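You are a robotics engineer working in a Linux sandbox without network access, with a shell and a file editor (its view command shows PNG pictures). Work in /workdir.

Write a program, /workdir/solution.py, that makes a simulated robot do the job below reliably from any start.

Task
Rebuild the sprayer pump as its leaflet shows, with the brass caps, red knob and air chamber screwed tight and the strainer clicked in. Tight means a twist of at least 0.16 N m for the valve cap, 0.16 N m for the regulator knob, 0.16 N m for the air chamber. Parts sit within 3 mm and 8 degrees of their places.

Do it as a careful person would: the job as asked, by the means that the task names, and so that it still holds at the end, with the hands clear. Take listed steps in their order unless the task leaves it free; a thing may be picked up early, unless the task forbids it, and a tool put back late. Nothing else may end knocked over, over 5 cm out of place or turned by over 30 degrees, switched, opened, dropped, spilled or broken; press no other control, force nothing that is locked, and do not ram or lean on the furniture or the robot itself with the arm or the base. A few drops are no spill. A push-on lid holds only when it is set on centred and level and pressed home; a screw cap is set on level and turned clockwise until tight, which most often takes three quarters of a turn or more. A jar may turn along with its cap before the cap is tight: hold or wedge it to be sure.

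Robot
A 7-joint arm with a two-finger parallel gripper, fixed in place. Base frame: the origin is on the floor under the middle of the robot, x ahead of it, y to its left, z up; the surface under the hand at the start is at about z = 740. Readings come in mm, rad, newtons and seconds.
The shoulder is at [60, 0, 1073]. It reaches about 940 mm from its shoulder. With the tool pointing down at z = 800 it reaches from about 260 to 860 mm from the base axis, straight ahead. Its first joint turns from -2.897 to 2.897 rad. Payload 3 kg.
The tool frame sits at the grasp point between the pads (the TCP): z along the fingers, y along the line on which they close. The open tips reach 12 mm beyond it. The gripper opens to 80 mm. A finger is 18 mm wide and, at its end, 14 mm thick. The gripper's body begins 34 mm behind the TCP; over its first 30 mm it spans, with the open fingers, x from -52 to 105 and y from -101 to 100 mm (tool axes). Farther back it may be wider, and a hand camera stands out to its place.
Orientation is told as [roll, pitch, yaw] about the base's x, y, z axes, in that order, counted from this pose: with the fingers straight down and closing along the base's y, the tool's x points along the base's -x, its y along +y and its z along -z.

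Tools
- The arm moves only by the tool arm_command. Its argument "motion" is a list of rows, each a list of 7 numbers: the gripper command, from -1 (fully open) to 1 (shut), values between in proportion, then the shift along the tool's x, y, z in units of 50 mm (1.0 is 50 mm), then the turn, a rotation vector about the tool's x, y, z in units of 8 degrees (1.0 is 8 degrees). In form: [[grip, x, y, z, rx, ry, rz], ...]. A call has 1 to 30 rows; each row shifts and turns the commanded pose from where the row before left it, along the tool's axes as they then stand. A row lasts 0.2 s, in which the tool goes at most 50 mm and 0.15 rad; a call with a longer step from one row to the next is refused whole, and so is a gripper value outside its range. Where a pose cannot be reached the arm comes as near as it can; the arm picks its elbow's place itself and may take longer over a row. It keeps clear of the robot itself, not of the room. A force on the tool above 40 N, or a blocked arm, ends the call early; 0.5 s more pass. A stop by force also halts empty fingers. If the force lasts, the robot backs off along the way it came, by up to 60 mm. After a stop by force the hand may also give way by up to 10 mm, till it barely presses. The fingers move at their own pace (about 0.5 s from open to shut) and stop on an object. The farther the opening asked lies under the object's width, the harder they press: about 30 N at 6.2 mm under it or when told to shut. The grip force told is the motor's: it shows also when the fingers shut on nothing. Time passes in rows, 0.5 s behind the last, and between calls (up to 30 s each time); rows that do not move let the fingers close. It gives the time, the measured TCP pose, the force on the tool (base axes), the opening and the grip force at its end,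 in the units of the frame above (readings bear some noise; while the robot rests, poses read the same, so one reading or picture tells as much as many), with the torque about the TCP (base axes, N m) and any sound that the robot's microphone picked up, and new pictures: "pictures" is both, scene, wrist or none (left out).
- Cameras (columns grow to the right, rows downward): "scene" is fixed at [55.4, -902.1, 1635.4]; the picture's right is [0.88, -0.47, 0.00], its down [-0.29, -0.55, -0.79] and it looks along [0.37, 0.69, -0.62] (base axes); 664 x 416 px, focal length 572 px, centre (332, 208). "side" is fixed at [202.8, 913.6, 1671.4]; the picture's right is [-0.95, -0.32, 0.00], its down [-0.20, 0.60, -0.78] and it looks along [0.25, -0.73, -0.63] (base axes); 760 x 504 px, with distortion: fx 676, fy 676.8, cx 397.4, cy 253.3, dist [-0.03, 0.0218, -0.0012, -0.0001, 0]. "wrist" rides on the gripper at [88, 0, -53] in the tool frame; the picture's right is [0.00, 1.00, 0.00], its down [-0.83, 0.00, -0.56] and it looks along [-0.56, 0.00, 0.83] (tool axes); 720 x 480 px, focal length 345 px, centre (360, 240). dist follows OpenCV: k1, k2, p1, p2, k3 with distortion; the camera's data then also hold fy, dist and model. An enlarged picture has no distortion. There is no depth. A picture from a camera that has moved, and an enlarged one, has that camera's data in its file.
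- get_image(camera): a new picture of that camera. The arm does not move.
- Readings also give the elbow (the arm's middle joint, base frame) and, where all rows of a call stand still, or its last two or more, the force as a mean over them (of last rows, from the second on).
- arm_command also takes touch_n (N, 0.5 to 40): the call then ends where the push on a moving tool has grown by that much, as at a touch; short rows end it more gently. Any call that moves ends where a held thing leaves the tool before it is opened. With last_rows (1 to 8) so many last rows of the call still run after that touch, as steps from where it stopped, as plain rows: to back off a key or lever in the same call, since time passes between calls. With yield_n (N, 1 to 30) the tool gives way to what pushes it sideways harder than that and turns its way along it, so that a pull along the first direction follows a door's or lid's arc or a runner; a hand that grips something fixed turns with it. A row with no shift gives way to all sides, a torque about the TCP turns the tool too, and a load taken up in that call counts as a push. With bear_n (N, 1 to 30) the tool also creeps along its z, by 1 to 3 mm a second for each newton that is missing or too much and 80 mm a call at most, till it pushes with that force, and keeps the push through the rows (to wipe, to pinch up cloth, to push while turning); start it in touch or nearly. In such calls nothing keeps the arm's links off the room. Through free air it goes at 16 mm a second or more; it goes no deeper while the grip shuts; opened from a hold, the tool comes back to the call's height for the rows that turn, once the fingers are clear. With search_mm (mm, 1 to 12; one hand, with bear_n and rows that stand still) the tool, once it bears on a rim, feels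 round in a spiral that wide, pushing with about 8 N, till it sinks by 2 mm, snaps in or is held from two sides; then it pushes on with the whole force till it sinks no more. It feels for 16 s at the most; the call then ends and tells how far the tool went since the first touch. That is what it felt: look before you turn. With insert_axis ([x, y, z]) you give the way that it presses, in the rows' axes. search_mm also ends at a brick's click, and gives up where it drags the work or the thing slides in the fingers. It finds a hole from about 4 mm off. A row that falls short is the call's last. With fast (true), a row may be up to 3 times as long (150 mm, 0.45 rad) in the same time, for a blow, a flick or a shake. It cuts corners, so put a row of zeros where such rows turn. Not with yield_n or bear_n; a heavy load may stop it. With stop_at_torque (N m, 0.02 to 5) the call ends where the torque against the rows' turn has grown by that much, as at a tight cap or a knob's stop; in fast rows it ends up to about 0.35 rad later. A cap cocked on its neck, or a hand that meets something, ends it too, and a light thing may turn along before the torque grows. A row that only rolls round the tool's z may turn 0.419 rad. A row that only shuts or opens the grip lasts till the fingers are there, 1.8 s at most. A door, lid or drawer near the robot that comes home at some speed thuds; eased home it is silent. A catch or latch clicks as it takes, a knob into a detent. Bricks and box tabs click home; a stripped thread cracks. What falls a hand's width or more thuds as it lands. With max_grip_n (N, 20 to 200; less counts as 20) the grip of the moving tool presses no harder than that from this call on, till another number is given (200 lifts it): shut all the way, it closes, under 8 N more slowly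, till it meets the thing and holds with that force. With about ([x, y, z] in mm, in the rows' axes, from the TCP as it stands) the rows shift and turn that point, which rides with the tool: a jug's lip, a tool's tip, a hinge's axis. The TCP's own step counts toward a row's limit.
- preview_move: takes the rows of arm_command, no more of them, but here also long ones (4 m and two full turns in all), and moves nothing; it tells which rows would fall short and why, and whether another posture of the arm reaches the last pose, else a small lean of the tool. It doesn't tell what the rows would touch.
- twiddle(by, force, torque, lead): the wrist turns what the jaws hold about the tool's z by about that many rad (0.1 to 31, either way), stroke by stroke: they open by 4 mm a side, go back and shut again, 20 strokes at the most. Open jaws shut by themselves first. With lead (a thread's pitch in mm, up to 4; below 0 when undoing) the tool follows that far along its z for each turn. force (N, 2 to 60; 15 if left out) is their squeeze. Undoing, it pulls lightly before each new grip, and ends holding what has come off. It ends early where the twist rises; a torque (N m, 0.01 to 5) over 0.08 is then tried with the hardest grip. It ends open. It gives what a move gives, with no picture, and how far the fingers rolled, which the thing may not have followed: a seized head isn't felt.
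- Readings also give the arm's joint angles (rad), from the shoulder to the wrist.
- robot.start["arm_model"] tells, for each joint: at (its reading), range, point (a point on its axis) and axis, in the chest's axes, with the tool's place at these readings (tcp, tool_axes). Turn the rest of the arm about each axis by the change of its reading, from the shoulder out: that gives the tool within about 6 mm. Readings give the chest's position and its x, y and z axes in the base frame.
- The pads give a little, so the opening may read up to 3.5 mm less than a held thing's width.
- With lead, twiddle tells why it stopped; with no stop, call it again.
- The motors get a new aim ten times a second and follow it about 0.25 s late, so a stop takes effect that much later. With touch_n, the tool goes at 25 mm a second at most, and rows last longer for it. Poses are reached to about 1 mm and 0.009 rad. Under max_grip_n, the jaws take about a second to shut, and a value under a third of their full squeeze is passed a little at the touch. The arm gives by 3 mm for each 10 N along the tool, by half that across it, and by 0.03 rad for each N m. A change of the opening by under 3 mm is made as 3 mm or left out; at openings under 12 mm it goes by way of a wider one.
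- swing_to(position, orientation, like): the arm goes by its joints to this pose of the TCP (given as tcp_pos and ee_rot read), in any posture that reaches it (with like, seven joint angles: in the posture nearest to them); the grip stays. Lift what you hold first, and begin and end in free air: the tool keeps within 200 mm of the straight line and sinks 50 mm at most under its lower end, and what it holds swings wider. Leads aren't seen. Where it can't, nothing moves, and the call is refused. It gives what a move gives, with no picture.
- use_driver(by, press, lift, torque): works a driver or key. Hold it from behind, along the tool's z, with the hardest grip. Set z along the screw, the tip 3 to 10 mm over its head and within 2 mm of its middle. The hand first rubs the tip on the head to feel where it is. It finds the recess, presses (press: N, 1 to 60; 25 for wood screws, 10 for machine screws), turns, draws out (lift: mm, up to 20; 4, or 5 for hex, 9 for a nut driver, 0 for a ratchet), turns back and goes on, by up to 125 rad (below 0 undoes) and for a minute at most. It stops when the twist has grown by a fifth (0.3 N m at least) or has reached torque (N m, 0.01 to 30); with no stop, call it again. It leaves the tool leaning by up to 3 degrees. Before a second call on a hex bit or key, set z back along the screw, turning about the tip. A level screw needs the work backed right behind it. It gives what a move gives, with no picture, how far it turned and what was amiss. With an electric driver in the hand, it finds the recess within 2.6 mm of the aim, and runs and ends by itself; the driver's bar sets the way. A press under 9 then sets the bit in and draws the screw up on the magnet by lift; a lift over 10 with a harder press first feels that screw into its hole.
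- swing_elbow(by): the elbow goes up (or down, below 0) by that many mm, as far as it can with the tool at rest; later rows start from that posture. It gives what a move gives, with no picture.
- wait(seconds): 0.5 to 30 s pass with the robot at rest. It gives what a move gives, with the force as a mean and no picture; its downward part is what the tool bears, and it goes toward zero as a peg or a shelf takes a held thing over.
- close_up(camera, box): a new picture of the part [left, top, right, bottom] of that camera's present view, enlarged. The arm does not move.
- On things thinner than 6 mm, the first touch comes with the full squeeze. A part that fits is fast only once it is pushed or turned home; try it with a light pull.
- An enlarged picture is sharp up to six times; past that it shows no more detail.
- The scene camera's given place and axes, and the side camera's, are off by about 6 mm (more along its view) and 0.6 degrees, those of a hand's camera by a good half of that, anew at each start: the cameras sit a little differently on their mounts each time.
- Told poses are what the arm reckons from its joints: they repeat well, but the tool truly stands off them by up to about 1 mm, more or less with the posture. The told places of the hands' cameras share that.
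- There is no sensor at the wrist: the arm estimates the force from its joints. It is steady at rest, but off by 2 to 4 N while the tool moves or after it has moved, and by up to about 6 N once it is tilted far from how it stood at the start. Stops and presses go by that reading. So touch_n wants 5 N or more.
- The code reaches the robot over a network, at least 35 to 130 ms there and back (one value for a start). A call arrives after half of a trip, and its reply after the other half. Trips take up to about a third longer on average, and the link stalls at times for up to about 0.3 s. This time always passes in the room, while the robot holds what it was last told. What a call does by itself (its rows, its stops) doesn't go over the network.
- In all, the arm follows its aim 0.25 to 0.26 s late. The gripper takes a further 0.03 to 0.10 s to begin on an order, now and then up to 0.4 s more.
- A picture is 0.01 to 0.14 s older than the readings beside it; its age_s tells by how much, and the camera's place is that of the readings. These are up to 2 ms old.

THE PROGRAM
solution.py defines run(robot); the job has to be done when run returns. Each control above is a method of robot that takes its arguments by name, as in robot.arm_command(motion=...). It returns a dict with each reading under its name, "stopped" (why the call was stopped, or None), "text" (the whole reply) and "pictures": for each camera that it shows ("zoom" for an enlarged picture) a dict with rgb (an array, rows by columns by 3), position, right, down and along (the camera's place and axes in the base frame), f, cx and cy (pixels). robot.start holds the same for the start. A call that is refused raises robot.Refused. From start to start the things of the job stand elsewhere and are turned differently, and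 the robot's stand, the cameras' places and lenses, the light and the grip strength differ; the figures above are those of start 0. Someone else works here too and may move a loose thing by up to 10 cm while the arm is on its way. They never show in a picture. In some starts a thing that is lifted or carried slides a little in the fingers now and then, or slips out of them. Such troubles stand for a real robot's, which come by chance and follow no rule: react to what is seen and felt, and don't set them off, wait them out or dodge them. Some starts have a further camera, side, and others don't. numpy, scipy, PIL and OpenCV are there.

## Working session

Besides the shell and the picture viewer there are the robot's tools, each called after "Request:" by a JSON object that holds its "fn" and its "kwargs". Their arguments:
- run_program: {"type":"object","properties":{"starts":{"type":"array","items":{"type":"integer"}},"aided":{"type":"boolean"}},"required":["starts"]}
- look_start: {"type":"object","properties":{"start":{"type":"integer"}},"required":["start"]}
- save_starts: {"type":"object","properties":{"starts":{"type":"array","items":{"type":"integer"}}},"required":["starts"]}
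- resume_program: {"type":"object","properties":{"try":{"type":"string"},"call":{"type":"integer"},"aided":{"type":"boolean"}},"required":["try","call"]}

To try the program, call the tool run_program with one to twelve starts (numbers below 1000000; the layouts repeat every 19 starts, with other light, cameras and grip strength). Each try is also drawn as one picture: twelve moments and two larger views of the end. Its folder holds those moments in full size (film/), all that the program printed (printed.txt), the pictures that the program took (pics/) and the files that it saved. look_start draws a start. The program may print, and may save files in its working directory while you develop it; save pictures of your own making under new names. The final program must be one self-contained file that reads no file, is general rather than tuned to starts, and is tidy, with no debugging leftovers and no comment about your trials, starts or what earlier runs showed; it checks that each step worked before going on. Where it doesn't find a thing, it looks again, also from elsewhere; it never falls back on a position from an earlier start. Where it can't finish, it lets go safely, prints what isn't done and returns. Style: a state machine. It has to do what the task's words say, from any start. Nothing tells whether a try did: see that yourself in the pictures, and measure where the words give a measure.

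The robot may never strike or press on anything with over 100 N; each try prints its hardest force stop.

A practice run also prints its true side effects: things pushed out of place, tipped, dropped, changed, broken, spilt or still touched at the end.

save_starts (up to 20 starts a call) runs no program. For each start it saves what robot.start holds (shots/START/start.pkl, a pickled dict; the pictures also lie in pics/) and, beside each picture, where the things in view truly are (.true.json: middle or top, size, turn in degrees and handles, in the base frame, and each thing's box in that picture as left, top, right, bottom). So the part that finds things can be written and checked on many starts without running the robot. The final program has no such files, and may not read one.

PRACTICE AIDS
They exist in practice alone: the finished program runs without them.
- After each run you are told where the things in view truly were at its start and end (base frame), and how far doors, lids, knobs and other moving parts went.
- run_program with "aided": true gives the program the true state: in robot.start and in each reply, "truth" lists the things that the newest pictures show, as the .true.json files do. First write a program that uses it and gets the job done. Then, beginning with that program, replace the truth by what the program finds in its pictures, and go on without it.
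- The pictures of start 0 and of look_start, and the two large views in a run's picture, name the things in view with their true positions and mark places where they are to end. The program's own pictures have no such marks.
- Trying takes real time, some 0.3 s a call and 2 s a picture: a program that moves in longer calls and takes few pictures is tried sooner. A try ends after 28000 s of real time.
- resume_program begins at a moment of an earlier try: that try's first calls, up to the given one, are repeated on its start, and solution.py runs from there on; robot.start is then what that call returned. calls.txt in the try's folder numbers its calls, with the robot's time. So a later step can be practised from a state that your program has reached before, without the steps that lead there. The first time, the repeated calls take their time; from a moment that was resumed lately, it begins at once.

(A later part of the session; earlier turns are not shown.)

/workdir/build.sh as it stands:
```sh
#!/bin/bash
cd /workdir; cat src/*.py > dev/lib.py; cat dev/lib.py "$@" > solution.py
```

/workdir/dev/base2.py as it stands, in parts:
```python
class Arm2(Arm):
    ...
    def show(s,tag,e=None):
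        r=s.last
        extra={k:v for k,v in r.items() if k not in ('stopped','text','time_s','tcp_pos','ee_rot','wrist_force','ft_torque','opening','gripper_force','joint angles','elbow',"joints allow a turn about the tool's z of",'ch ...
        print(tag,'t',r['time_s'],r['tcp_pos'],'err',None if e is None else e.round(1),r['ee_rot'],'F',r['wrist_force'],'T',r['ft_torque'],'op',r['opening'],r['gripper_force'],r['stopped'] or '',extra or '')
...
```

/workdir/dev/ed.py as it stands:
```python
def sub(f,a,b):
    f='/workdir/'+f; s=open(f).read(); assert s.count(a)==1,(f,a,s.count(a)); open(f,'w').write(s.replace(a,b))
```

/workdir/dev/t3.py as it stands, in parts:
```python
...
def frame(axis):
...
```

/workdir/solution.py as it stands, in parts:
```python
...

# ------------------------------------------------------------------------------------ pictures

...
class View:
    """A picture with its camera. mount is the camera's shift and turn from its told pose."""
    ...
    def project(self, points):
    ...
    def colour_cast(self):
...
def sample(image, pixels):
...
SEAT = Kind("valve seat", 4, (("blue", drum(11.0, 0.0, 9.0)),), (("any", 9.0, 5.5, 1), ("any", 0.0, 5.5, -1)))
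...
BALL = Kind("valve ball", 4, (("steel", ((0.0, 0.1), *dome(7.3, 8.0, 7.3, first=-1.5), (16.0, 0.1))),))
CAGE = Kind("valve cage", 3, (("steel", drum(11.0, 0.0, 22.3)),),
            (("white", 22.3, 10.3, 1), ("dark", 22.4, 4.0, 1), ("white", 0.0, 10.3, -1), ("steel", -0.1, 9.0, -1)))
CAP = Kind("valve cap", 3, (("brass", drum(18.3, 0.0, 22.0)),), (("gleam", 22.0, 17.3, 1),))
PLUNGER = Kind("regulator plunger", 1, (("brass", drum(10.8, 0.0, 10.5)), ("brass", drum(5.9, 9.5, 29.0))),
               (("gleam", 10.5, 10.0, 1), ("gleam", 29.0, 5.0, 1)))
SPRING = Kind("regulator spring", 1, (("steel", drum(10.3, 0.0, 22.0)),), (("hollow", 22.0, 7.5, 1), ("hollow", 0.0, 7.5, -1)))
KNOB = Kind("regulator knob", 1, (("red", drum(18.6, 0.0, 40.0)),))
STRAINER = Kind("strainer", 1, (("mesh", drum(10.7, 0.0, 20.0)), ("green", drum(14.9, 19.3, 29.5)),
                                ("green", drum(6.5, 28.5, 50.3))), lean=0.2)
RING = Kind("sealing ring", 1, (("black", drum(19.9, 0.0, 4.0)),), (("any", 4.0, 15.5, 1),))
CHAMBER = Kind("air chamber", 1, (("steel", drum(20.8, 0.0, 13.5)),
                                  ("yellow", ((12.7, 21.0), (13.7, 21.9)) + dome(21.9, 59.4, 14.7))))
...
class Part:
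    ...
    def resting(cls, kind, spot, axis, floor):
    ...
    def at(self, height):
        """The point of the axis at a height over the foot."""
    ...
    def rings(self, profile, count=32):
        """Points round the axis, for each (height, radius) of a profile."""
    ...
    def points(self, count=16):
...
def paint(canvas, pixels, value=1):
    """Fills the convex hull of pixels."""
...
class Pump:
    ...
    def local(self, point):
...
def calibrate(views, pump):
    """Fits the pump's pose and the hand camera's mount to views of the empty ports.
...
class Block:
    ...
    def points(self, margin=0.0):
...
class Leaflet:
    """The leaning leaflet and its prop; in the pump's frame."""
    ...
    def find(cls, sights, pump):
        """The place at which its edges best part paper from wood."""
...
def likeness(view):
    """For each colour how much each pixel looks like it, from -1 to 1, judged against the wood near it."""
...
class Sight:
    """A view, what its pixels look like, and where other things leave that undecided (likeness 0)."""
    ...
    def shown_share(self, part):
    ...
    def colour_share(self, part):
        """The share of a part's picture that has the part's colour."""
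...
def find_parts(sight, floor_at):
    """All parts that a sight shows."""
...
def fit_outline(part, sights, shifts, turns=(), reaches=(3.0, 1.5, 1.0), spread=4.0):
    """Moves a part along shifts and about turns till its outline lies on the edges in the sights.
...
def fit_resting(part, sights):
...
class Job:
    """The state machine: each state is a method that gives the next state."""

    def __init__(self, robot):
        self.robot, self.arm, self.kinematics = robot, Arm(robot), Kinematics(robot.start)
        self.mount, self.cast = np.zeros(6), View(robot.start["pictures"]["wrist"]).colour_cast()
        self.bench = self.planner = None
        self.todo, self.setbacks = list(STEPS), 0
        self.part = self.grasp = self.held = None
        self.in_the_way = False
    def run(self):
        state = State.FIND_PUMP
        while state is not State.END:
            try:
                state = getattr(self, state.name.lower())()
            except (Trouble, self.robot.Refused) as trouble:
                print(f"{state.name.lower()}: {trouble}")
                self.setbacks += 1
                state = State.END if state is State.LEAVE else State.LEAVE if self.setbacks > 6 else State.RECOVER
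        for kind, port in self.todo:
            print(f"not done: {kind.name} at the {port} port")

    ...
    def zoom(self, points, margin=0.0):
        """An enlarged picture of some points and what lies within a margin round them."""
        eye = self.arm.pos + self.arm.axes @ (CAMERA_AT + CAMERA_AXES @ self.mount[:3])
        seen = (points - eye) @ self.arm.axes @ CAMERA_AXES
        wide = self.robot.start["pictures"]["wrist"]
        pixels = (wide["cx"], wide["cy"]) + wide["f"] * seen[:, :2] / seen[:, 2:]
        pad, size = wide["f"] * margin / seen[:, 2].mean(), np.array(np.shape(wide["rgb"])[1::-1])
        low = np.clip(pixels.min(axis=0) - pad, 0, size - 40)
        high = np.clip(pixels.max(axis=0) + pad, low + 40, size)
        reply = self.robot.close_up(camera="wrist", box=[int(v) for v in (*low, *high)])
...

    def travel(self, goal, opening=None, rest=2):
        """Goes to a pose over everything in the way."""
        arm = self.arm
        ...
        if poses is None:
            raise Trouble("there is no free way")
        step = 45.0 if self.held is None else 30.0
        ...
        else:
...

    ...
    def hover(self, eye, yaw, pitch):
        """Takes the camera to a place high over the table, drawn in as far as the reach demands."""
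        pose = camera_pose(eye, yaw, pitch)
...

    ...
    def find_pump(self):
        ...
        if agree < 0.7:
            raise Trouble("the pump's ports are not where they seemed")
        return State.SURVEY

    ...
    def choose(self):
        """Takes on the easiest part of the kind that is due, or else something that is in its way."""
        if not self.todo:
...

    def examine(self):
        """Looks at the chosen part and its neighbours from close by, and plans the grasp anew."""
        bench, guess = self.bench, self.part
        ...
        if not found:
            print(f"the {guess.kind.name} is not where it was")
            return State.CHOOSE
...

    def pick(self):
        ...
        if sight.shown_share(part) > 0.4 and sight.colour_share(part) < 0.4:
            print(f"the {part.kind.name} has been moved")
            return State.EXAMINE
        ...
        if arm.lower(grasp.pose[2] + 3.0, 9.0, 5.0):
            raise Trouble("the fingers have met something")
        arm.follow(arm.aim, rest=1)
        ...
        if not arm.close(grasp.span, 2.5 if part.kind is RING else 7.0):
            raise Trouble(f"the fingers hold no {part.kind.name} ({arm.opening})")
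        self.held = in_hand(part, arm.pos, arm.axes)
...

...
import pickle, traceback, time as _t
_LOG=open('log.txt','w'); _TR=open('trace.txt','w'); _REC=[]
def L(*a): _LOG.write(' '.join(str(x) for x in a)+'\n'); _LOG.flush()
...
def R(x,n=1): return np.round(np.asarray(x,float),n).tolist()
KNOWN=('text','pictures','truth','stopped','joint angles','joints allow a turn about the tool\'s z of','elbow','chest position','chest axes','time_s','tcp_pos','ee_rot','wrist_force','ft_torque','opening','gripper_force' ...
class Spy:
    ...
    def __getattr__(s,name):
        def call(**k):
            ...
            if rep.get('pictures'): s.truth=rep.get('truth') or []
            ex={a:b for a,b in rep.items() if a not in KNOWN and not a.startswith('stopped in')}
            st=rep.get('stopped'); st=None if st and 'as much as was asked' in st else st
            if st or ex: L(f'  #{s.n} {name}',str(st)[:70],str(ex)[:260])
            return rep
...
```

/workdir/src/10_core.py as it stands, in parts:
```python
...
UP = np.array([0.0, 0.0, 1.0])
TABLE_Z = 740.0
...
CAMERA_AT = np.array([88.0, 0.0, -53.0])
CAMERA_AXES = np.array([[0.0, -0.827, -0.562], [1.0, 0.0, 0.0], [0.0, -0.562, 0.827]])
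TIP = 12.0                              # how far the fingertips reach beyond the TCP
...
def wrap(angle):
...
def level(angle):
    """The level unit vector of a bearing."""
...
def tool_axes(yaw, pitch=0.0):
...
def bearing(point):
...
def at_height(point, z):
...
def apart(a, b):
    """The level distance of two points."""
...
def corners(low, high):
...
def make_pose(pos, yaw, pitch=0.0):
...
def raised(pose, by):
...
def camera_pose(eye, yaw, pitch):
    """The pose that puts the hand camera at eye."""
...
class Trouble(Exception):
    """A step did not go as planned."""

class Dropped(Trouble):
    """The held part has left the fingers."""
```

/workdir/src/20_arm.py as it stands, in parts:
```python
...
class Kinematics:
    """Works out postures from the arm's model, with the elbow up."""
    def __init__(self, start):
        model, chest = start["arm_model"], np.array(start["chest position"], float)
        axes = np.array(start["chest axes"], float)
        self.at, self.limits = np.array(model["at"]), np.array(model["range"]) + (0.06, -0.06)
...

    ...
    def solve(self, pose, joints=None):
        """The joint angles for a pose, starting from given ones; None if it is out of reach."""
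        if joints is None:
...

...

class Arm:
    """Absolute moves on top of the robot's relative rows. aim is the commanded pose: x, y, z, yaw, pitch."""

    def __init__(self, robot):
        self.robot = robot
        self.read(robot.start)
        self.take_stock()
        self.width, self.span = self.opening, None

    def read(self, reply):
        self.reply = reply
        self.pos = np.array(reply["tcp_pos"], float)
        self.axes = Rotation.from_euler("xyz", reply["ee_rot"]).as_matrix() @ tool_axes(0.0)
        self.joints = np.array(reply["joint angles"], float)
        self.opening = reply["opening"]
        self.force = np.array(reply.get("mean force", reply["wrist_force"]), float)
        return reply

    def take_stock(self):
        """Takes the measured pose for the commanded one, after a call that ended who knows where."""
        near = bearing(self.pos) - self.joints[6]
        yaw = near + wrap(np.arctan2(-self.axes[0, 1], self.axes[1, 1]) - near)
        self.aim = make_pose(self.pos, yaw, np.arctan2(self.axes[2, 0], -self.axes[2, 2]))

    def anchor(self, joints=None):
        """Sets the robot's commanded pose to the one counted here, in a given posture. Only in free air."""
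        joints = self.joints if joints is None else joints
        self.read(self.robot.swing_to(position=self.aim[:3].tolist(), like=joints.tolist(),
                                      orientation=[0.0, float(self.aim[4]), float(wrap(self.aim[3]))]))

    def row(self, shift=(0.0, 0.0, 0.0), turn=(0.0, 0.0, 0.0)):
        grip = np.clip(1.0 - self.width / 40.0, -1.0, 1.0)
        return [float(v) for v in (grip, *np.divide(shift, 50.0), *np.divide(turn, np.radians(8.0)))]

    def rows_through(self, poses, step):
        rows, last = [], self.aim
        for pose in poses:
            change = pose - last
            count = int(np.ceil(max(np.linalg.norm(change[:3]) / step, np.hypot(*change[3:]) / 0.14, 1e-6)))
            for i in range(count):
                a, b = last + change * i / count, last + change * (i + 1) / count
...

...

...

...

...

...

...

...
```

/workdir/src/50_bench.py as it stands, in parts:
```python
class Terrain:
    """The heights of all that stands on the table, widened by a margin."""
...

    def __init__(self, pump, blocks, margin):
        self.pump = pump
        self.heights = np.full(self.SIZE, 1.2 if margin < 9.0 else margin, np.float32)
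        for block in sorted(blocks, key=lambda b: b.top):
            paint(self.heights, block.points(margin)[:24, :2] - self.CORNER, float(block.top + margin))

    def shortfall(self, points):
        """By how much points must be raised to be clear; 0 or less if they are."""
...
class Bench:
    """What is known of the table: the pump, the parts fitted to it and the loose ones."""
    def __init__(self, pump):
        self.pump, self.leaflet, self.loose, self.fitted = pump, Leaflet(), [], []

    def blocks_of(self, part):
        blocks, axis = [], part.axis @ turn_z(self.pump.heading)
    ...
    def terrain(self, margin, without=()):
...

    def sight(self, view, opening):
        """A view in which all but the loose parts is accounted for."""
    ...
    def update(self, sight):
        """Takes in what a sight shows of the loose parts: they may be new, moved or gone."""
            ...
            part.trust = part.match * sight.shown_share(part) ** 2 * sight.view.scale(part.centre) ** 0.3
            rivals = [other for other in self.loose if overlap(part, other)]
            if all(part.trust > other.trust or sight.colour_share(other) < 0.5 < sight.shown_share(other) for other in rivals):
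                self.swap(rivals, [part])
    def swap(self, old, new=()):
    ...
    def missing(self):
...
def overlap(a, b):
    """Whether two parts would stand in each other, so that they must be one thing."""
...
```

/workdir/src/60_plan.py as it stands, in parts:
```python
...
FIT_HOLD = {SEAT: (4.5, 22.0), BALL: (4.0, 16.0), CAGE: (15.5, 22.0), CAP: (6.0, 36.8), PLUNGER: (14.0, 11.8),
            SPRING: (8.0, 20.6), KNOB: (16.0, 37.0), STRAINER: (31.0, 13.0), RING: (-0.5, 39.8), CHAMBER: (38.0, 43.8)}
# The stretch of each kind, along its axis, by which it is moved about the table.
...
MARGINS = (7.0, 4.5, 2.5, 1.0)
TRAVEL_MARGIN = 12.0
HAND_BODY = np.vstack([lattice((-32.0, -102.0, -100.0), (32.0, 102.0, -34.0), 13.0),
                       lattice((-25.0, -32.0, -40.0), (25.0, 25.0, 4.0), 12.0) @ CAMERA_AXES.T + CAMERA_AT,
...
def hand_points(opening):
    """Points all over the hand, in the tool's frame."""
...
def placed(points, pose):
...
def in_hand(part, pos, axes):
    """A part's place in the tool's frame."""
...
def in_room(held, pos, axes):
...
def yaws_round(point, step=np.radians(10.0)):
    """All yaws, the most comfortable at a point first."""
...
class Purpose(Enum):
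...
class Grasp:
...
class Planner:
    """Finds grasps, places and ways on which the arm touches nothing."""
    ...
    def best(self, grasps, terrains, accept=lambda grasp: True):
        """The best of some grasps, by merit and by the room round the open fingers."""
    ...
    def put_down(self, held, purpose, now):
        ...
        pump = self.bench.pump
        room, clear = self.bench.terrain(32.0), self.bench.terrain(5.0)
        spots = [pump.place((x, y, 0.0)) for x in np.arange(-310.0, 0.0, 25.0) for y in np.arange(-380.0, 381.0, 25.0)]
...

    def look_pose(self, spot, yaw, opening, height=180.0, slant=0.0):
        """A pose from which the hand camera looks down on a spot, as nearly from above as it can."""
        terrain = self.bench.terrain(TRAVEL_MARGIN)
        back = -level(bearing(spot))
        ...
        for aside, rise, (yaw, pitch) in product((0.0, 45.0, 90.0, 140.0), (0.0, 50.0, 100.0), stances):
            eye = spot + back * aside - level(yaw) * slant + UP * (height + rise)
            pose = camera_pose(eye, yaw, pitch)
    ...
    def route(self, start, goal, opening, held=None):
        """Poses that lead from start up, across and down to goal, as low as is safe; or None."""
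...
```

View /workdir/pics/a.png

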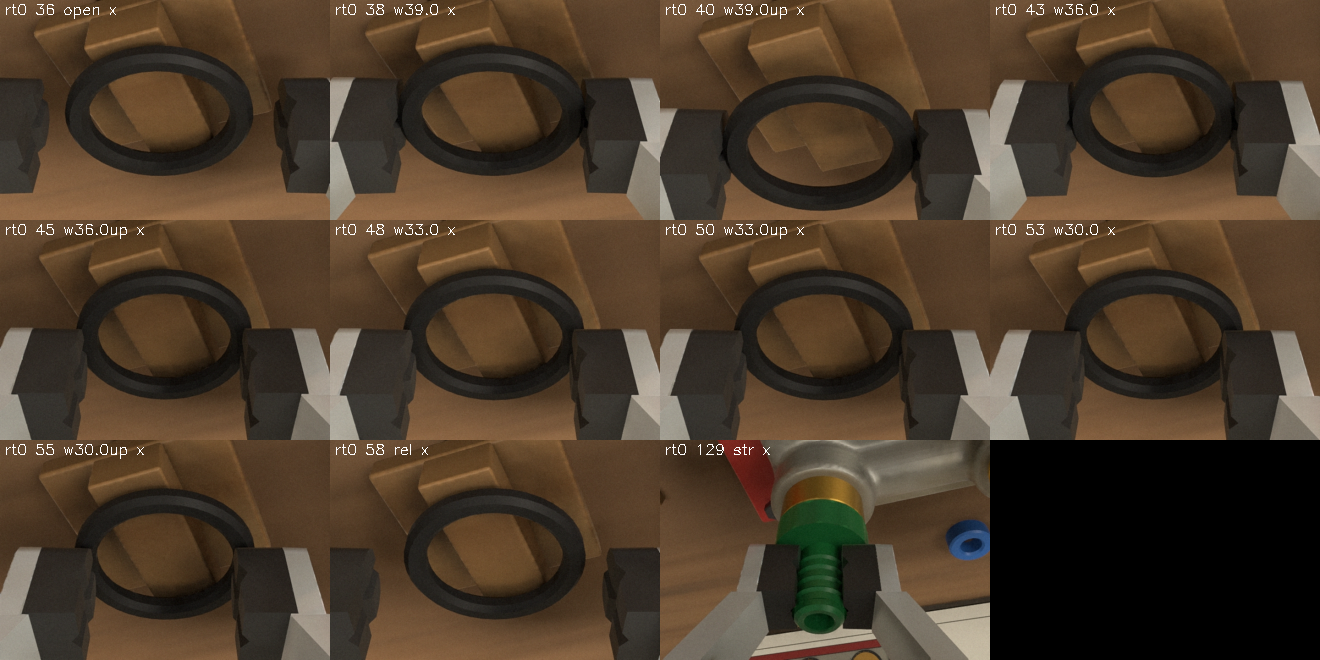

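```bash
cd /workdir
python - <<'E'
import sys; sys.path.insert(0,'dev')
from ed import sub
s=open('src/20_arm.py').read()
i=s.index('class Arm:')
s=s[:i]+'''class Arm:
    """Absolute moves on top of the robot's relative rows.

    aim is the commanded pose, width the commanded opening and span the width of a firmly held part.
    """

    def __init__(self, robot):
        self.robot, self.heard = robot, ""
        self.read(robot.start)
        self.take_stock()
        self.width, self.span = self.opening, None

    def read(self, reply):
        self.reply = reply
        self.pos = np.array(reply["tcp_pos"], float)
        self.axes = Rotation.from_euler("xyz", reply["ee_rot"]).as_matrix() @ tool_axes(0.0)
        self.joints = np.array(reply["joint angles"], float)
        self.opening = reply["opening"]
        self.force = np.array(reply.get("mean force", reply["wrist_force"]), float)
        self.heard += str(reply.get("heard", ""))
        return reply

    def take_stock(self):
        """Takes the measured pose for the commanded one, after a call that ended who knows where."""
        near = bearing(self.pos) - self.joints[6]
        yaw = near + wrap(np.arctan2(-self.axes[0, 1], self.axes[1, 1]) - near)
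        self.aim = make_pose(self.pos, yaw, np.arctan2(self.axes[2, 0], -self.axes[2, 2]))

    def anchor(self, joints=None):
        """Sets the robot's commanded pose to the one counted here, in a given posture. Only in free air."""
        joints = self.joints if joints is None else joints
        self.read(self.robot.swing_to(position=self.aim[:3].tolist(), like=joints.tolist(),
                                      orientation=[0.0, float(self.aim[4]), float(wrap(self.aim[3]))]))

    def row(self, shift=(0.0, 0.0, 0.0), turn=(0.0, 0.0, 0.0)):
        grip = np.clip(1.0 - self.width / 40.0, -1.0, 1.0)
        return [float(v) for v in (grip, *np.divide(shift, 50.0), *np.divide(turn, np.radians(8.0)))]

    def rows_through(self, poses, step):
        rows, last = [], self.aim
        for pose in poses:
            change = pose - last
            count = int(np.ceil(max(np.linalg.norm(change[:3]) / step, np.hypot(*change[3:]) / 0.14, 1e-6)))
            for i in range(count):
                a, b = last + change * i / count, last + change * (i + 1) / count
                axes = tool_axes(*a[3:])
                turn = Rotation.from_matrix(axes.T @ tool_axes(*b[3:])).as_rotvec()
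                rows.append(self.row(axes.T @ (b - a)[:3], turn))
            last = pose
        return rows

    def send(self, rows, **options):
        """Runs rows; gives the reason why they were cut short, if they were."""
        for i in range(0, len(rows), 30):
            stopped = self.read(self.robot.arm_command(motion=rows[i:i + 30], **options))["stopped"]
            if self.span is not None and not self.holding():
                raise Trouble("the part has slipped out of the fingers")
            if "out of reach" in self.reply["text"]:
                raise Trouble("the arm fell short of its goal")
            if stopped:
                return stopped
        return None

    def follow(self, *poses, step=45.0, rest=0):
        """Goes through free air by way of poses, then rests for some rows."""
        stopped = self.send(self.rows_through(poses, step) + [self.row()] * rest)
        self.aim = poses[-1].copy()
        if stopped:
            raise Trouble(stopped)

    def rise(self, by, step=10.0, rest=0):
        self.follow(raised(self.aim, by), step=step, rest=rest)

    def lower(self, z, touch, step):
        """Goes straight down till the TCP is at a height; tells whether a touch of so many newtons came first."""
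        goal = raised(self.aim, z - self.pos[2])
        touched = self.send(self.rows_through([goal], step), touch_n=touch) is not None
        self.aim = raised(goal, self.pos[2] - goal[2]) if touched else goal
        return touched

    def settle(self, pos, within=0.3):
        """Nudges the tool, against the joints' friction, till it stands at pos."""
        for _ in range(4):
            miss = pos - self.pos
            if np.linalg.norm(miss * (1.0, 1.0, 0.5)) < within:
                break
            self.follow(self.aim + (*miss * 0.8, 0.0, 0.0), rest=1)

    def feel_for_hole(self, push, radius):
        """Bears down and feels round for the way in."""
        self.send([self.row()] * 3, bear_n=push, search_mm=radius)
        self.take_stock()

    def open(self, width):
        self.width, self.span = min(width, 80.0), None
        self.send([self.row()])

    def close(self, span):
        """Shuts the fingers firmly on a thing of that width; tells whether they hold such a thing."""
        self.width = span - 7.0
        self.send([self.row()] * 2)
        self.span = span if span - 4.0 < self.opening < span + 2.0 else None
        return self.span is not None

    def holding(self):
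        return self.span is not None and self.opening > self.span - 4.0
'''
open('src/20_arm.py','w').write(s)
sub('src/10_core.py','''

class Dropped(Trouble):
    """The held part has left the fingers."""
''','')
sub('src/50_bench.py','''    def __init__(self, pump, blocks, margin):
        self.pump = pump
        self.heights = np.full(self.SIZE, 1.2 if margin < 9.0 else margin, np.float32)
        for block in sorted(blocks, key=lambda b: b.top):
            paint(self.heights, block.points(margin)[:24, :2] - self.CORNER, float(block.top + margin))
''','''    def __init__(self, pump, blocks, margin, floor=1.2):
        self.pump = pump
        self.heights = np.full(self.SIZE, floor, np.float32)
        for block in sorted(blocks, key=lambda b: b.top):
            paint(self.heights, block.points(margin)[:24, :2] - self.CORNER, float(max(block.top + margin, floor)))
''')
sub('src/50_bench.py','''        self.pump, self.leaflet, self.loose, self.fitted = pump, Leaflet(), [], []
''','''        self.pump, self.leaflet, self.loose, self.fitted = pump, Leaflet(), [], []
        self.refuted = []       # parts that a close look did not find where they seemed to be
''')
sub('src/50_bench.py','''    def sight(self, view, opening):''','''    def airway(self):
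        """The terrain for travel, which also keeps over loose parts that are not where they were seen."""
        return Terrain(self.pump, self.blocks(), margin=12.0, floor=49.0)

    def sight(self, view, opening):''')
sub('src/50_bench.py','''            rivals = [other for other in self.loose if overlap(part, other)]
''','''            if any(overlap(part, other) and part.trust < 1.15 * other.trust for other in self.refuted):
                continue
            rivals = [other for other in self.loose if overlap(part, other)]
''')
s=open('src/60_plan.py').read()
s=s.replace('TRAVEL_MARGIN = 12.0\n','').replace('self.bench.terrain(TRAVEL_MARGIN)','self.bench.airway()').replace('RING: (-0.5, 39.8)','RING: (-3.0, 39.8)')
s=s.replace('room, clear = self.bench.terrain(32.0), self.bench.terrain(5.0)','room, clear = self.bench.terrain(32.0), self.bench.terrain(5.0)')
s=s.replace('''    def look_pose(self, spot, yaw, opening, height=180.0, slant=0.0):''','''    def stance(self, held, foot, span, near_yaw):
        """The best upright pose that brings a held part's foot to a place on the pump."""
        pump = self.bench.pump
        blocks = [block for block in self.bench.blocks() if apart(block.middle, pump.local(foot)) > 5.0]
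        stances = [Grasp(Purpose.FIT, make_pose(foot - tool_axes(yaw) @ held.at(0.0), yaw), span,
                         -0.4 * abs(yaw - near_yaw) - 0.3 * abs(yaw - bearing(foot)), span) for yaw in yaws_round(foot)]
        stance = self.best(stances, [Terrain(pump, blocks, margin) for margin in MARGINS])
        if stance is None:
            raise Trouble("there is no room for the hand at the port")
        return stance.pose

    def look_pose(self, spot, yaw, opening, height):''').replace(" - level(yaw) * slant","")
open('src/60_plan.py','w').write(s)
E
cat > src/70_job.py <<'E'

# ------------------------------------------------------------------------------------- the job

VALVES = ("valve 1", "valve 2", "valve 3")
STEPS = ([(kind, port) for kind in (SEAT, BALL) for port in (*VALVES, "regulator")]
         + [(kind, port) for kind in (CAGE, CAP) for port in VALVES]
         + [(PLUNGER, "regulator"), (SPRING, "regulator"), (KNOB, "regulator"), (STRAINER, "inlet"),
            (RING, "chamber"), (CHAMBER, "chamber")])
# The height of each kind's foot over the table once it is fitted.
HOME = {SEAT: 22.2, BALL: 28.3, CAGE: 31.2, CAP: 35.0, PLUNGER: 43.8, SPRING: 54.3, KNOB: 42.0, STRAINER: 26.3,
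        RING: 36.0, CHAMBER: 39.0}
# The height of the foot at which the hand stops, for the kinds that are then turned, pressed or dropped home.
SET_ON = {CAP: 40.0, KNOB: 48.0, CHAMBER: 44.3, STRAINER: 27.3, RING: 40.0}
SCREWED = (CAP, KNOB, CHAMBER)
# What a sunken part shows from above once it is home: circles of (colour, height, radius, whether they have it).
MARKS = {SEAT: (("blue", 9.0, 7.5, True), ("blue", 9.0, 9.5, True), ("blue", 9.0, 3.0, False)),
         BALL: (("steel", 16.0, 2.5, True), ("black", 16.0, 2.0, False)),
         RING: (("black", 4.0, 17.7, True), ("black", 11.0, 13.0, False))}
TIGHT = 0.25            # N m; half again as much as is asked for
PATIENCE = 8            # setbacks in one step before the job is given up
# Camera places (pump's frame), yaws and pitches.
PORT_VIEWS = (((-70.0, 0.0, 200.0), 0.0, 0.0), ((20.0, -75.0, 240.0), 1.5, 0.5), ((-10.0, 0.0, 290.0), 0.0, 0.3),
              ((20.0, 75.0, 240.0), -1.5, 0.5))
TABLE_VIEWS = ([((-5.0, y, 330.0), 0.0, 0.0) for y in (300.0, 20.0, -270.0)]
               + [((-200.0, y, 380.0), 0.0, 0.38) for y in (-270.0, 20.0, 300.0)])
FURTHER_VIEWS = ([((x, y, 260.0), 1.57, 0.45) for x, y in ((-120.0, 330.0), (60.0, 330.0), (60.0, 130.0), (-120.0, 130.0))]
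                 + [((x, y, 260.0), 1.57, 0.45) for x, y in ((-120.0, -90.0), (60.0, -90.0), (60.0, -330.0), (-120.0, -330.0))]
                 + [((-280.0, y, 300.0), 0.0, 0.45) for y in (-400.0, -130.0, 150.0)])


class State(Enum):
    FIND_PUMP = auto()      # locates the pump and calibrates the hand camera on its ports
    SURVEY = auto()         # looks the table over for the loose parts
    CHOOSE = auto()         # picks out the part to take next
    EXAMINE = auto()        # measures it from close by
    PICK = auto()           # takes it
    PUT_DOWN = auto()       # stands it up, or puts it where it is easier to get at
    INSERT = auto()         # brings it to its port
    SCREW = auto()          # turns it tight
    PRESS = auto()          # pushes it till it clicks
    CHECK = auto()          # makes sure that it is home
    RECOVER = auto()        # gets the hand clear after a setback
    LEAVE = auto()          # lets go and goes up
    END = auto()


class Job:
    """The state machine: each state is a method that gives the next state."""

    def __init__(self, robot):
        self.robot, self.arm, self.kinematics = robot, Arm(robot), Kinematics(robot.start)
        self.mount, self.cast = np.zeros(6), View(robot.start["pictures"]["wrist"]).colour_cast()
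        self.bench = self.planner = None
        self.calibrated = self.surveyed = False
        self.todo, self.setbacks = list(STEPS), 0
        self.part = self.grasp = None       # the part in question and how it is taken
        self.in_the_way = False             # whether it is only moved to get at another one
        self.held = None                    # the same part in the tool's frame, while it is in the hand
        self.lost_at = None                 # where to look first for a part that has gone

    def run(self):
        state = State.FIND_PUMP
        while state is not State.END:
            try:
                state = getattr(self, state.name.lower())()
            except (Trouble, self.robot.Refused) as trouble:
                print(f"{state.name.lower()}: {trouble}")
                self.arm.take_stock()
                self.setbacks += 1
                state = State.END if state is State.LEAVE else State.RECOVER
            if self.setbacks > PATIENCE and state not in (State.LEAVE, State.END):
                state = State.LEAVE
        for kind, port in self.todo:
            print(f"not done: the {kind.name} at the {port} port")

    # ---- looking and moving

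    def picture(self):
        return View(self.robot.get_image(camera="wrist")["pictures"]["wrist"], self.mount, self.cast)

    def zoom(self, points, margin=0.0):
        """An enlarged picture of some points and what lies within a margin round them."""
        eye = self.arm.pos + self.arm.axes @ (CAMERA_AT + CAMERA_AXES @ self.mount[:3])
        seen = (points - eye) @ self.arm.axes @ CAMERA_AXES
        wide = self.robot.start["pictures"]["wrist"]
        pixels = (wide["cx"], wide["cy"]) + wide["f"] * seen[:, :2] / seen[:, 2:]
        pad, size = wide["f"] * margin / seen[:, 2].mean(), np.array(np.shape(wide["rgb"])[1::-1])
        low = np.clip(pixels.min(axis=0) - pad, 0, size - 40)
        high = np.clip(pixels.max(axis=0) + pad, low + 40, size)
        reply = self.robot.close_up(camera="wrist", box=[int(v) for v in (*low, *high)])
        return View(reply["pictures"]["zoom"], self.mount, self.cast)

    def sight_of(self, part, margin):
        return self.bench.sight(self.zoom(part.points(), margin), self.arm.opening)

    def travel(self, goal, opening=None, rest=2):
        """Goes to a pose over everything in the way."""
        arm = self.arm
        poses = self.planner.route(arm.aim, goal, max(arm.opening, opening or 0.0), self.held)
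        if poses is None:
            raise Trouble("there is no free way")
        step = 45.0 if self.held is None else 30.0
        if poses[0][2] > arm.aim[2] + 1.0:
            arm.follow(poses[0], step=20.0)
        arm.width = arm.width if opening is None else opening
        if poses[-1][2] > goal[2] + 1.0:
            arm.follow(*poses, step=step, rest=1)
            arm.follow(goal, step=15.0, rest=rest)
        else:
            arm.follow(*poses, goal, step=step, rest=rest)

    def look_at(self, spot, height, yaw=None):
        """Takes the camera over a spot, and there lets the arm regain its usual posture."""
        arm = self.arm
        yaw = bearing(spot) + np.clip(arm.aim[3] - bearing(spot), -1.6, 3.2) if yaw is None else yaw
        self.travel(self.planner.look_pose(spot, yaw, 60.0, height), 60.0)
        posture = self.kinematics.solve(arm.aim)
        if posture is not None and abs(posture - arm.joints).max() > 0.35:
            arm.anchor(posture)

    def hover(self, eye, yaw, pitch):
        """Takes the camera to a place high over the table, drawn in as far as the reach demands."""
        pump = self.bench.pump
        pose = camera_pose(pump.place(eye), pump.heading + yaw, pitch)
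        for _ in range(20):
            if self.kinematics.solve(pose + (*level(bearing(pose)) * 15.0, 0.0, 0.0)) is not None:
                break
            pose[:3] -= 10.0 * level(bearing(pose))
        self.travel(pose, 80.0)

    def carried(self):
        """The held part, in the base frame."""
        return in_room(self.held, self.arm.pos, self.arm.axes)

    def release(self, width):
        """Lets the held part go and rises clear of it."""
        arm, top = self.arm, self.carried().points()[:, 2].max()
        arm.open(width)
        self.held = None
        arm.rise(max(top + TIP + 8.0 - arm.pos[2], 8.0))

    def fitted_part(self):
        """The part of the present step, where it is to end."""
        kind, port = self.todo[0]
        return Part.resting(kind, self.bench.pump.rim(port), UP, self.bench.pump.origin[2] + HOME[kind])

    # ---- finding things

    def find_pump(self):
        arm = self.arm
        arm.rise(max(1080.0 - arm.aim[2], 1.0), step=30.0)
        arm.anchor()
        views = [View(self.robot.start["pictures"][camera]) for camera in ("wrist", "scene")]
        if self.setbacks:
            side = (0.0, 0.5, -0.5)[self.setbacks % 3]
            arm.follow(make_pose(at_height(level(side) * 520.0, 1120.0), side), rest=2)
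            views = [self.picture(), View(self.robot.get_image(camera="scene")["pictures"]["scene"])]
        _, pump = max(map(spot_pump, views), key=lambda found: found[0])
        if pump is None:
            raise Trouble("the pump is not in sight")
        self.bench = Bench(pump)
        self.planner, views = Planner(self.kinematics, self.bench), []
        for eye, yaw, pitch in PORT_VIEWS:
            self.hover(eye, yaw, pitch)
            views.append(self.zoom(pump.place(corners((-65.0, -105.0, 20.0), (65.0, 105.0, 55.0)))))
        pump, mount, agree = calibrate(views, pump)
        if agree < 0.7:
            raise Trouble("the pump's ports are not where they seemed")
        self.bench.pump, self.mount, self.calibrated, self.setbacks = pump, mount, True, 0
        return State.SURVEY

    def survey(self):
        """Looks where a part was lost, then over the table, then from other sides, till no part is missing."""
        bench, places = self.bench, TABLE_VIEWS + FURTHER_VIEWS
        if not self.surveyed:
            views = []
            for place in TABLE_VIEWS:
                self.hover(*place)
                views.append(self.picture())
            bench.leaflet = Leaflet.find([Sight(view, 80.0) for view in views[:3]], bench.pump)
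            for view in views:
                bench.update(bench.sight(view, 80.0))
            self.surveyed, places = True, FURTHER_VIEWS
        if self.lost_at is not None:
            spot, self.lost_at = at_height(self.lost_at, bench.pump.origin[2]), None
            self.look_at(spot, 280.0)
            bench.update(bench.sight(self.picture(), 60.0))
        for place in places:
            if not bench.missing():
                break
            self.hover(*place)
            bench.update(bench.sight(self.picture(), 80.0))
        return State.CHOOSE

    def choose(self):
        """Takes on the easiest part of the kind that is due, or else something that is in its way."""
        if not self.todo:
            return State.LEAVE
        kind, _ = self.todo[0]
        stock = self.bench.stock(kind)
        if not stock:
            self.bench.refuted = []
            self.setbacks += 2
            raise Trouble(f"no {kind.name} is in sight")
        options = [(grasp, part) for part in stock if (grasp := self.planner.grasp(part))]
        self.in_the_way = not options
        if not options:
            blockers = [blocker for part in stock for blocker in self.planner.blockers(part)]
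            options = [(grasp, part) for part in blockers if (grasp := self.planner.grasp(part, shift_only=True))]
        if not options:
            self.grasp, self.part = None, stock[0]
            self.setbacks += 1
            print(f"no {kind.name} seems within reach")
            return State.EXAMINE
        self.grasp, self.part = max(options, key=lambda o: (o[0].purpose is Purpose.FIT, o[0].merit + o[1].trust))
        return State.EXAMINE

    def examine(self):
        """Looks at the chosen part and its neighbours from close by, and plans the grasp anew."""
        bench, guess, yaw = self.bench, self.part, self.grasp and self.grasp.pose[3]
        self.look_at(guess.centre, 180.0, yaw)
        bench.update(bench.sight(self.picture(), self.arm.opening))
        found = find_parts(self.sight_of(guess, 22.0), bench.floor_at)
        found = [part for part in found if part.match > 0.4 and overlap(part, guess)]
        bench.swap([part for part in bench.loose if overlap(part, guess)])
        if not found:
            print(f"the {guess.kind.name} is not where it was")
            bench.refuted.append(guess)
            self.lost_at = guess.centre if guess.kind in bench.missing() else None
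            self.setbacks += 0.5
            return State.SURVEY
        self.part = replace(found[0], trust=found[0].match * 1.5)
        bench.swap([], [self.part])
        if self.part.kind is not guess.kind:
            self.setbacks += 0.5
            return State.SURVEY
        self.grasp = self.planner.grasp(self.part, yaw, self.in_the_way)
        return State.PICK if self.grasp else State.CHOOSE

    # ---- handling a part

    def pick(self):
        arm, bench, part, grasp = self.arm, self.bench, self.part, self.grasp
        clear = bench.terrain(4.0).shortfall(placed(hand_points(grasp.opening), grasp.pose))
        above = max(clear, part.points()[:, 2].max() - grasp.pose[2] + TIP + 6.0)
        self.travel(raised(grasp.pose, above), grasp.opening)
        sight = self.sight_of(part, 12.0)
        self.note("pre", sight)
        if has_moved(part, sight):
            print(f"the {part.kind.name} has been moved")
            self.setbacks += 0.5
            return State.EXAMINE
        if arm.lower(grasp.pose[2] + 2.0, 9.0, 5.0):
            raise Trouble("the fingers have met something")
        arm.rise(-2.0, rest=1)
        arm.settle(grasp.pose[:3], 0.4)
        if part.kind is RING:
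            arm.open(RING_GRIP)
        elif not arm.close(grasp.span):
            raise Trouble(f"the fingers hold no {part.kind.name}")
        self.held = in_hand(part, arm.pos, arm.axes)
        self.held.centre[1] = 0.0
        bench.swap([part])
        arm.rise(12.0, step=6.0)
        return State.INSERT if grasp.purpose is Purpose.FIT else State.PUT_DOWN

    def put_down(self):
        arm = self.arm
        pose = self.planner.put_down(self.held, self.grasp.purpose, arm.aim)
        self.travel(raised(pose, 10.0))
        self.note("down")
        arm.lower(pose[2] - 0.5, 6.0, 1.5)
        part = self.carried()
        axis = UP if self.grasp.purpose is Purpose.STAND else part.axis
        self.release(self.grasp.opening + 2.0)
        self.bench.swap([], [replace(Part.resting(part.kind, part.centre, axis, self.bench.pump.origin[2]), trust=1.0)])
        self.setbacks += 0.5
        return State.CHOOSE

    def insert(self):
        arm, bench, (kind, port) = self.arm, self.bench, self.todo[0]
        rim, floor, reach = bench.pump.rim(port), bench.pump.origin[2], self.held.at(0.0)[2]
        entry = max([rim[2]] + [part.at(part.kind.height)[2] for part in bench.fitted if apart(part.centre, rim) < 10.0])
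        foot = floor + SET_ON.get(kind, HOME[kind])
        if kind in (SEAT, BALL, CAGE):
            foot = max(foot, rim[2] + 1.0 + TIP - reach)        # the fingertips stay over the rim
        pose = self.planner.stance(self.held, at_height(rim, foot), self.grasp.span, arm.aim[3])
        self.travel(raised(pose, entry - foot + 13.0), rest=1)
        self.note("over")
        if kind is RING and self.sight_of(self.carried(), 8.0).colour_share(self.carried()) < 0.4:
            raise Trouble("the ring is not in the fingers")
        pose = self.spoil(pose)
        arm.heard = ""
        stuck = arm.lower(pose[2] + entry - foot + 2.0, 9.0, 4.0)
        if not stuck:
            arm.follow(arm.aim, rest=1)
            arm.settle(raised(pose, entry - foot + 1.5)[:3], 0.25)
            deeper = 3.0 if kind in (*SCREWED, STRAINER) else 0.0
            stuck = arm.lower(pose[2] - deeper, 10.0, 1.5) and arm.pos[2] > pose[2] + 1.5
        self.note(f"in stuck {stuck} high {arm.pos[2] - pose[2]:.1f}")
        if stuck:
            arm.feel_for_hole(10.0, 5.0)
            self.note(f"felt high {arm.pos[2] - pose[2]:.1f} off {(arm.pos - pose[:3])[:2].round(1)}")
        if kind in SCREWED:
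            return State.SCREW
        if kind is STRAINER:
            return State.PRESS
        self.release(self.grasp.span + 6.0)
        return State.CHECK

    def screw(self):
        arm, top = self.arm, self.carried().at(self.held.kind.height)[2]
        self.held, arm.span = None, None
        for _ in range(2):
            reply = arm.read(self.robot.twiddle(by=31.0, force=20.0, torque=TIGHT, lead=2.0))
            self.note("twiddle")
            if reply["stopped"]:
                break
        arm.take_stock()
        self.note("tight")
        arm.open(arm.opening + 4.0)
        arm.rise(top + TIP + 10.0 - arm.pos[2])
        arm.aim[4] = 0.0
        arm.anchor()
        return State.CHECK

    def press(self):
        arm, start = self.arm, self.arm.aim.copy()
        while "snap" not in arm.heard and arm.force[2] < 31.0 and arm.aim[2] > start[2] - 20.0:
            arm.rise(-1.5, rest=2)
        self.note(f"pressed {arm.heard}")
        arm.follow(raised(start, arm.pos[2] - start[2]), step=3.0)
        if "snap" not in arm.heard:
            raise Trouble("the strainer has not clicked")
        self.release(self.grasp.span + 6.0)
        return State.CHECK

    def check(self):
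        """Looks down on a sunken part; feels for the top of one that stands out."""
        arm, part = self.arm, self.fitted_part()
        top = part.at(part.kind.height)
        if part.kind in MARKS:
            self.look_at(top, 140.0)
            self.check_view = self.zoom(part.points(), 30.0)
            home = shows_marks(part, self.check_view)
            self.note(f"check {home}")
        else:
            arm.width = 0.0
            arm.follow(make_pose(top + UP * (arm.aim[2] - top[2]), arm.aim[3]), rest=3)
            touched = arm.lower(top[2] + TIP - 5.0, 6.0, 1.5)
            home = touched and abs(arm.pos[2] - TIP - top[2]) < 2.5
            self.note(f"touch {touched} {arm.pos[2] - TIP - top[2]:.1f}")
            arm.rise(15.0)
            arm.anchor()
        self.bench.fitted.append(part)
        self.todo.pop(0)
        self.setbacks = 0
        return State.CHOOSE

    # ---- setbacks and the end

    def recover(self):
        arm = self.arm
        if not self.calibrated:
            return State.FIND_PUMP
        if arm.holding():
            arm.rise(25.0)
            arm.anchor()
            self.grasp.purpose = Purpose.STAND if self.grasp.purpose is Purpose.STAND else Purpose.SHIFT
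            return State.PUT_DOWN
        if self.held is not None:
            self.lost_at = arm.pos
        self.held = None
        arm.open(max(arm.opening + 6.0, 25.0))
        arm.rise(max(self.bench.pump.origin[2] + 130.0 - arm.pos[2], 10.0), step=15.0)
        arm.anchor(self.kinematics.solve(arm.aim))
        return State.SURVEY

    def leave(self):
        arm = self.arm
        if arm.holding():
            arm.lower(TABLE_Z + TIP, 6.0, 3.0)
        arm.open(arm.opening + 12.0)
        arm.rise(max(TABLE_Z + 200.0 - arm.pos[2], 10.0), step=20.0)
        return State.END

    def note(self, *what):
        pass

    def spoil(self, pose):
        return pose


RING_GRIP = 38.6


def has_moved(part, sight):
    """Whether a sight shows that a part is no longer where it was measured."""
    if sight.shown_share(part) < 0.4:
        return False
    seen, agree = fit_resting(part, [sight])
    shifted = apart(seen.centre, part.centre) > 2.0 or seen.axis @ part.axis < 0.99
    return sight.colour_share(part) < 0.6 or (agree > 0.5 and shifted)


def shows_marks(part, view):
    like = likeness(view)
    shares = [np.mean((sample(like[colour], view.project(part.rings([(height, radius)]))) > 0.0) == wanted)
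              for colour, height, radius, wanted in MARKS[part.kind]]
    return [round(float(share), 2) for share in shares]


def run(robot):
    Job(robot).run()
E
cat > dev/log.py <<'E'

# ---- dev hooks
import pickle, traceback, zlib
_LOG=open('log.txt','w'); _TR=open('trace.txt','w'); _REC=[]
def L(*a): _LOG.write(' '.join(str(x) for x in a).replace(', ',',')+'\n'); _LOG.flush()
_print=print
def print(*a):
    L('!!',_JOB[0].robot.n,*a)
    if 'not done' not in str(a[0]): _print(str(a[0])[:300])
def R(x,n=1): return np.round(np.asarray(x,float),n).tolist()
KNOWN=('text','pictures','truth','stopped','joint angles','joints allow a turn about the tool\'s z of','elbow','chest position','chest axes','time_s','tcp_pos','ee_rot','wrist_force','ft_torque','opening','gripper_force','mean force')
class Spy:
    def __init__(s,r): s.r=r; s.start=r.start; s.Refused=r.Refused; s.n=0; s.truth=[]
    def __getattr__(s,name):
        def call(**k):
            rep=getattr(s.r,name)(**k); s.n+=1
            if rep.get('pictures'): s.truth=rep.get('truth') or []
            if 'tcp_pos' in rep:
                _TR.write(f"{s.n} {rep['time_s']} {name} {[a for a in k if a!='motion']} {rep['tcp_pos']} {rep['ee_rot']} o{rep['opening']} g{rep['gripper_force']} F{rep['wrist_force']} T{rep['ft_torque']} j{R(rep['joint angles'],2)}\n".replace(', ',',')); _TR.flush()
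                ex={a:b for a,b in rep.items() if a not in KNOWN and not a.startswith('stopped in')}
                st=rep.get('stopped'); st=None if st and 'as much as was asked' in st else st
                if st or ex: L(f'  #{s.n} {name}',str(st)[:110],str(ex)[:260])
            return rep
        return call
def _near(job,kind,c):
    T=[t for t in job.robot.truth if t['name']==kind.name]
    t=min(T,key=lambda t:np.linalg.norm(np.array(t['centre'])-c)) if T else None
    return t if t and np.linalg.norm(np.array(t['centre'])-c)<40 else None
def _keep(self,what,p,v,t=None,**more):
    arm=self.arm; _REC.append(dict(what=what,n=self.robot.n,kind=p.kind.name,pic=v.picture,mount=self.mount,cast=self.cast,pos=arm.pos,axes=arm.axes,opening=arm.opening,centre=p.centre,axis=p.axis,truth=t,**more))
def _note(self,what,sight=None):
    arm=self.arm; s=f'{what} z{arm.pos[2]:.1f} o{arm.opening} F{R(arm.force,0)}'
    if what=='pre':
        p=self.part; q,ag=fit_resting(p,[sight]); t=_near(self,q.kind,q.centre)
        s=f'pre {self.grasp.purpose.name} at{R(p.centre,0)} m{p.match:.2f} y{self.grasp.pose[3]-bearing(arm.pos):.1f} p{self.grasp.pose[4]:.1f} fit{R((q.centre-p.centre)[:2])} {ag:.2f} sh{sight.shown_share(p):.2f} co{sight.colour_share(p):.2f} truth{t and R(np.array(t["centre"])-p.centre)}'
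        _keep(self,what,p,sight.view,t)
    if what in ('over','down'):
        p=self.carried(); S=self.sight_of(p,8.0); t=_near(self,p.kind,p.centre)
        q,ag=fit_outline(p,[S],arm.axes.T[[0,2]],spread=1.0)
        s=f'{what} o{arm.opening} fit{R(((q.centre-p.centre)@arm.axes)[[0,2]])} {ag:.2f} sh{S.shown_share(p):.2f} co{S.colour_share(p):.2f} truth{t and (R((np.array(t["centre"])-p.centre)@arm.axes),t["tilt"])}'
        _keep(self,what,p,S.view,t)
    if what.startswith('check'):
        p=self.fitted_part(); t=_near(self,p.kind,p.centre); s=f'{what} truth{t and (R(np.array(t["centre"])-p.centre),t["tilt"])}'
        _keep(self,'check',p,self.check_view,t)
    if what not in ('tight',): L(f'{arm.reply["time_s"]:.0f}s #{self.robot.n}',(self.part.kind.name.split()[-1] if self.part else ''),s)
Job.note=_note
_JOB=[None]
def setup(job): pass
def run(robot):
    job=_JOB[0]=Job(Spy(robot)); job.seed=zlib.crc32(np.asarray(robot.start['pictures']['wrist']['rgb']).tobytes()); setup(job)
    try: job.run()
    except Exception: L(traceback.format_exc()); _print(traceback.format_exc()[-400:])
    L('END',len(job.todo))
    pickle.dump(dict(rec=_REC,pump=job.bench and (job.bench.pump.origin,job.bench.pump.heading),leaflet=job.bench and (job.bench.leaflet.foot,job.bench.leaflet.turn)),open('rec.pkl','wb'))
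E
cat > /tmp/x1.py <<'E'

def setup(job):
    global RING_GRIP
    rng=np.random.default_rng(job.seed); RING_GRIP=float(rng.choice([39.2,38.6,38.0])); L('ringgrip',RING_GRIP)
    job.todo=[(SEAT,'valve 1'),(SEAT,'regulator'),(BALL,'valve 1'),(BALL,'regulator'),(CAGE,'valve 1'),(CAP,'valve 1')]+STEPS[14:]
    def spoil(pose):
        if job.todo[0][0] in (RING,BALL): return pose
        d=rng.choice([-3.,3.]); L('spoil',d); return pose+(*(tool_axes(pose[3])[:,0]*d),0,0)
    job.spoil=spoil
    def note(what,sight=None):
        _note(job,what,sight); arm=job.arm
        if what=='tight':
            span=job.grasp.span; arm.width=0.; arm.send([arm.row()]*3); T0=arm.reply['ft_torque'][2]; y0=arm.reply['ee_rot'][2]; out=[]
            for i in range(9):
                arm.send([arm.row(turn=(0,0,0.012)),arm.row(),arm.row()]); out.append((round(arm.reply['ee_rot'][2]-y0,3),round(arm.reply['ft_torque'][2]-T0,2)))
                if abs(out[-1][1])>0.55: break
            L('curve',arm.opening,arm.reply['gripper_force'],T0,out); arm.take_stock(); arm.opening=span+8
    job.note=note
E
./build.sh dev/log.py /tmp/x1.py; python -c "import ast;ast.parse(open('solution.py').read())"
```

```text
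(no output)
```

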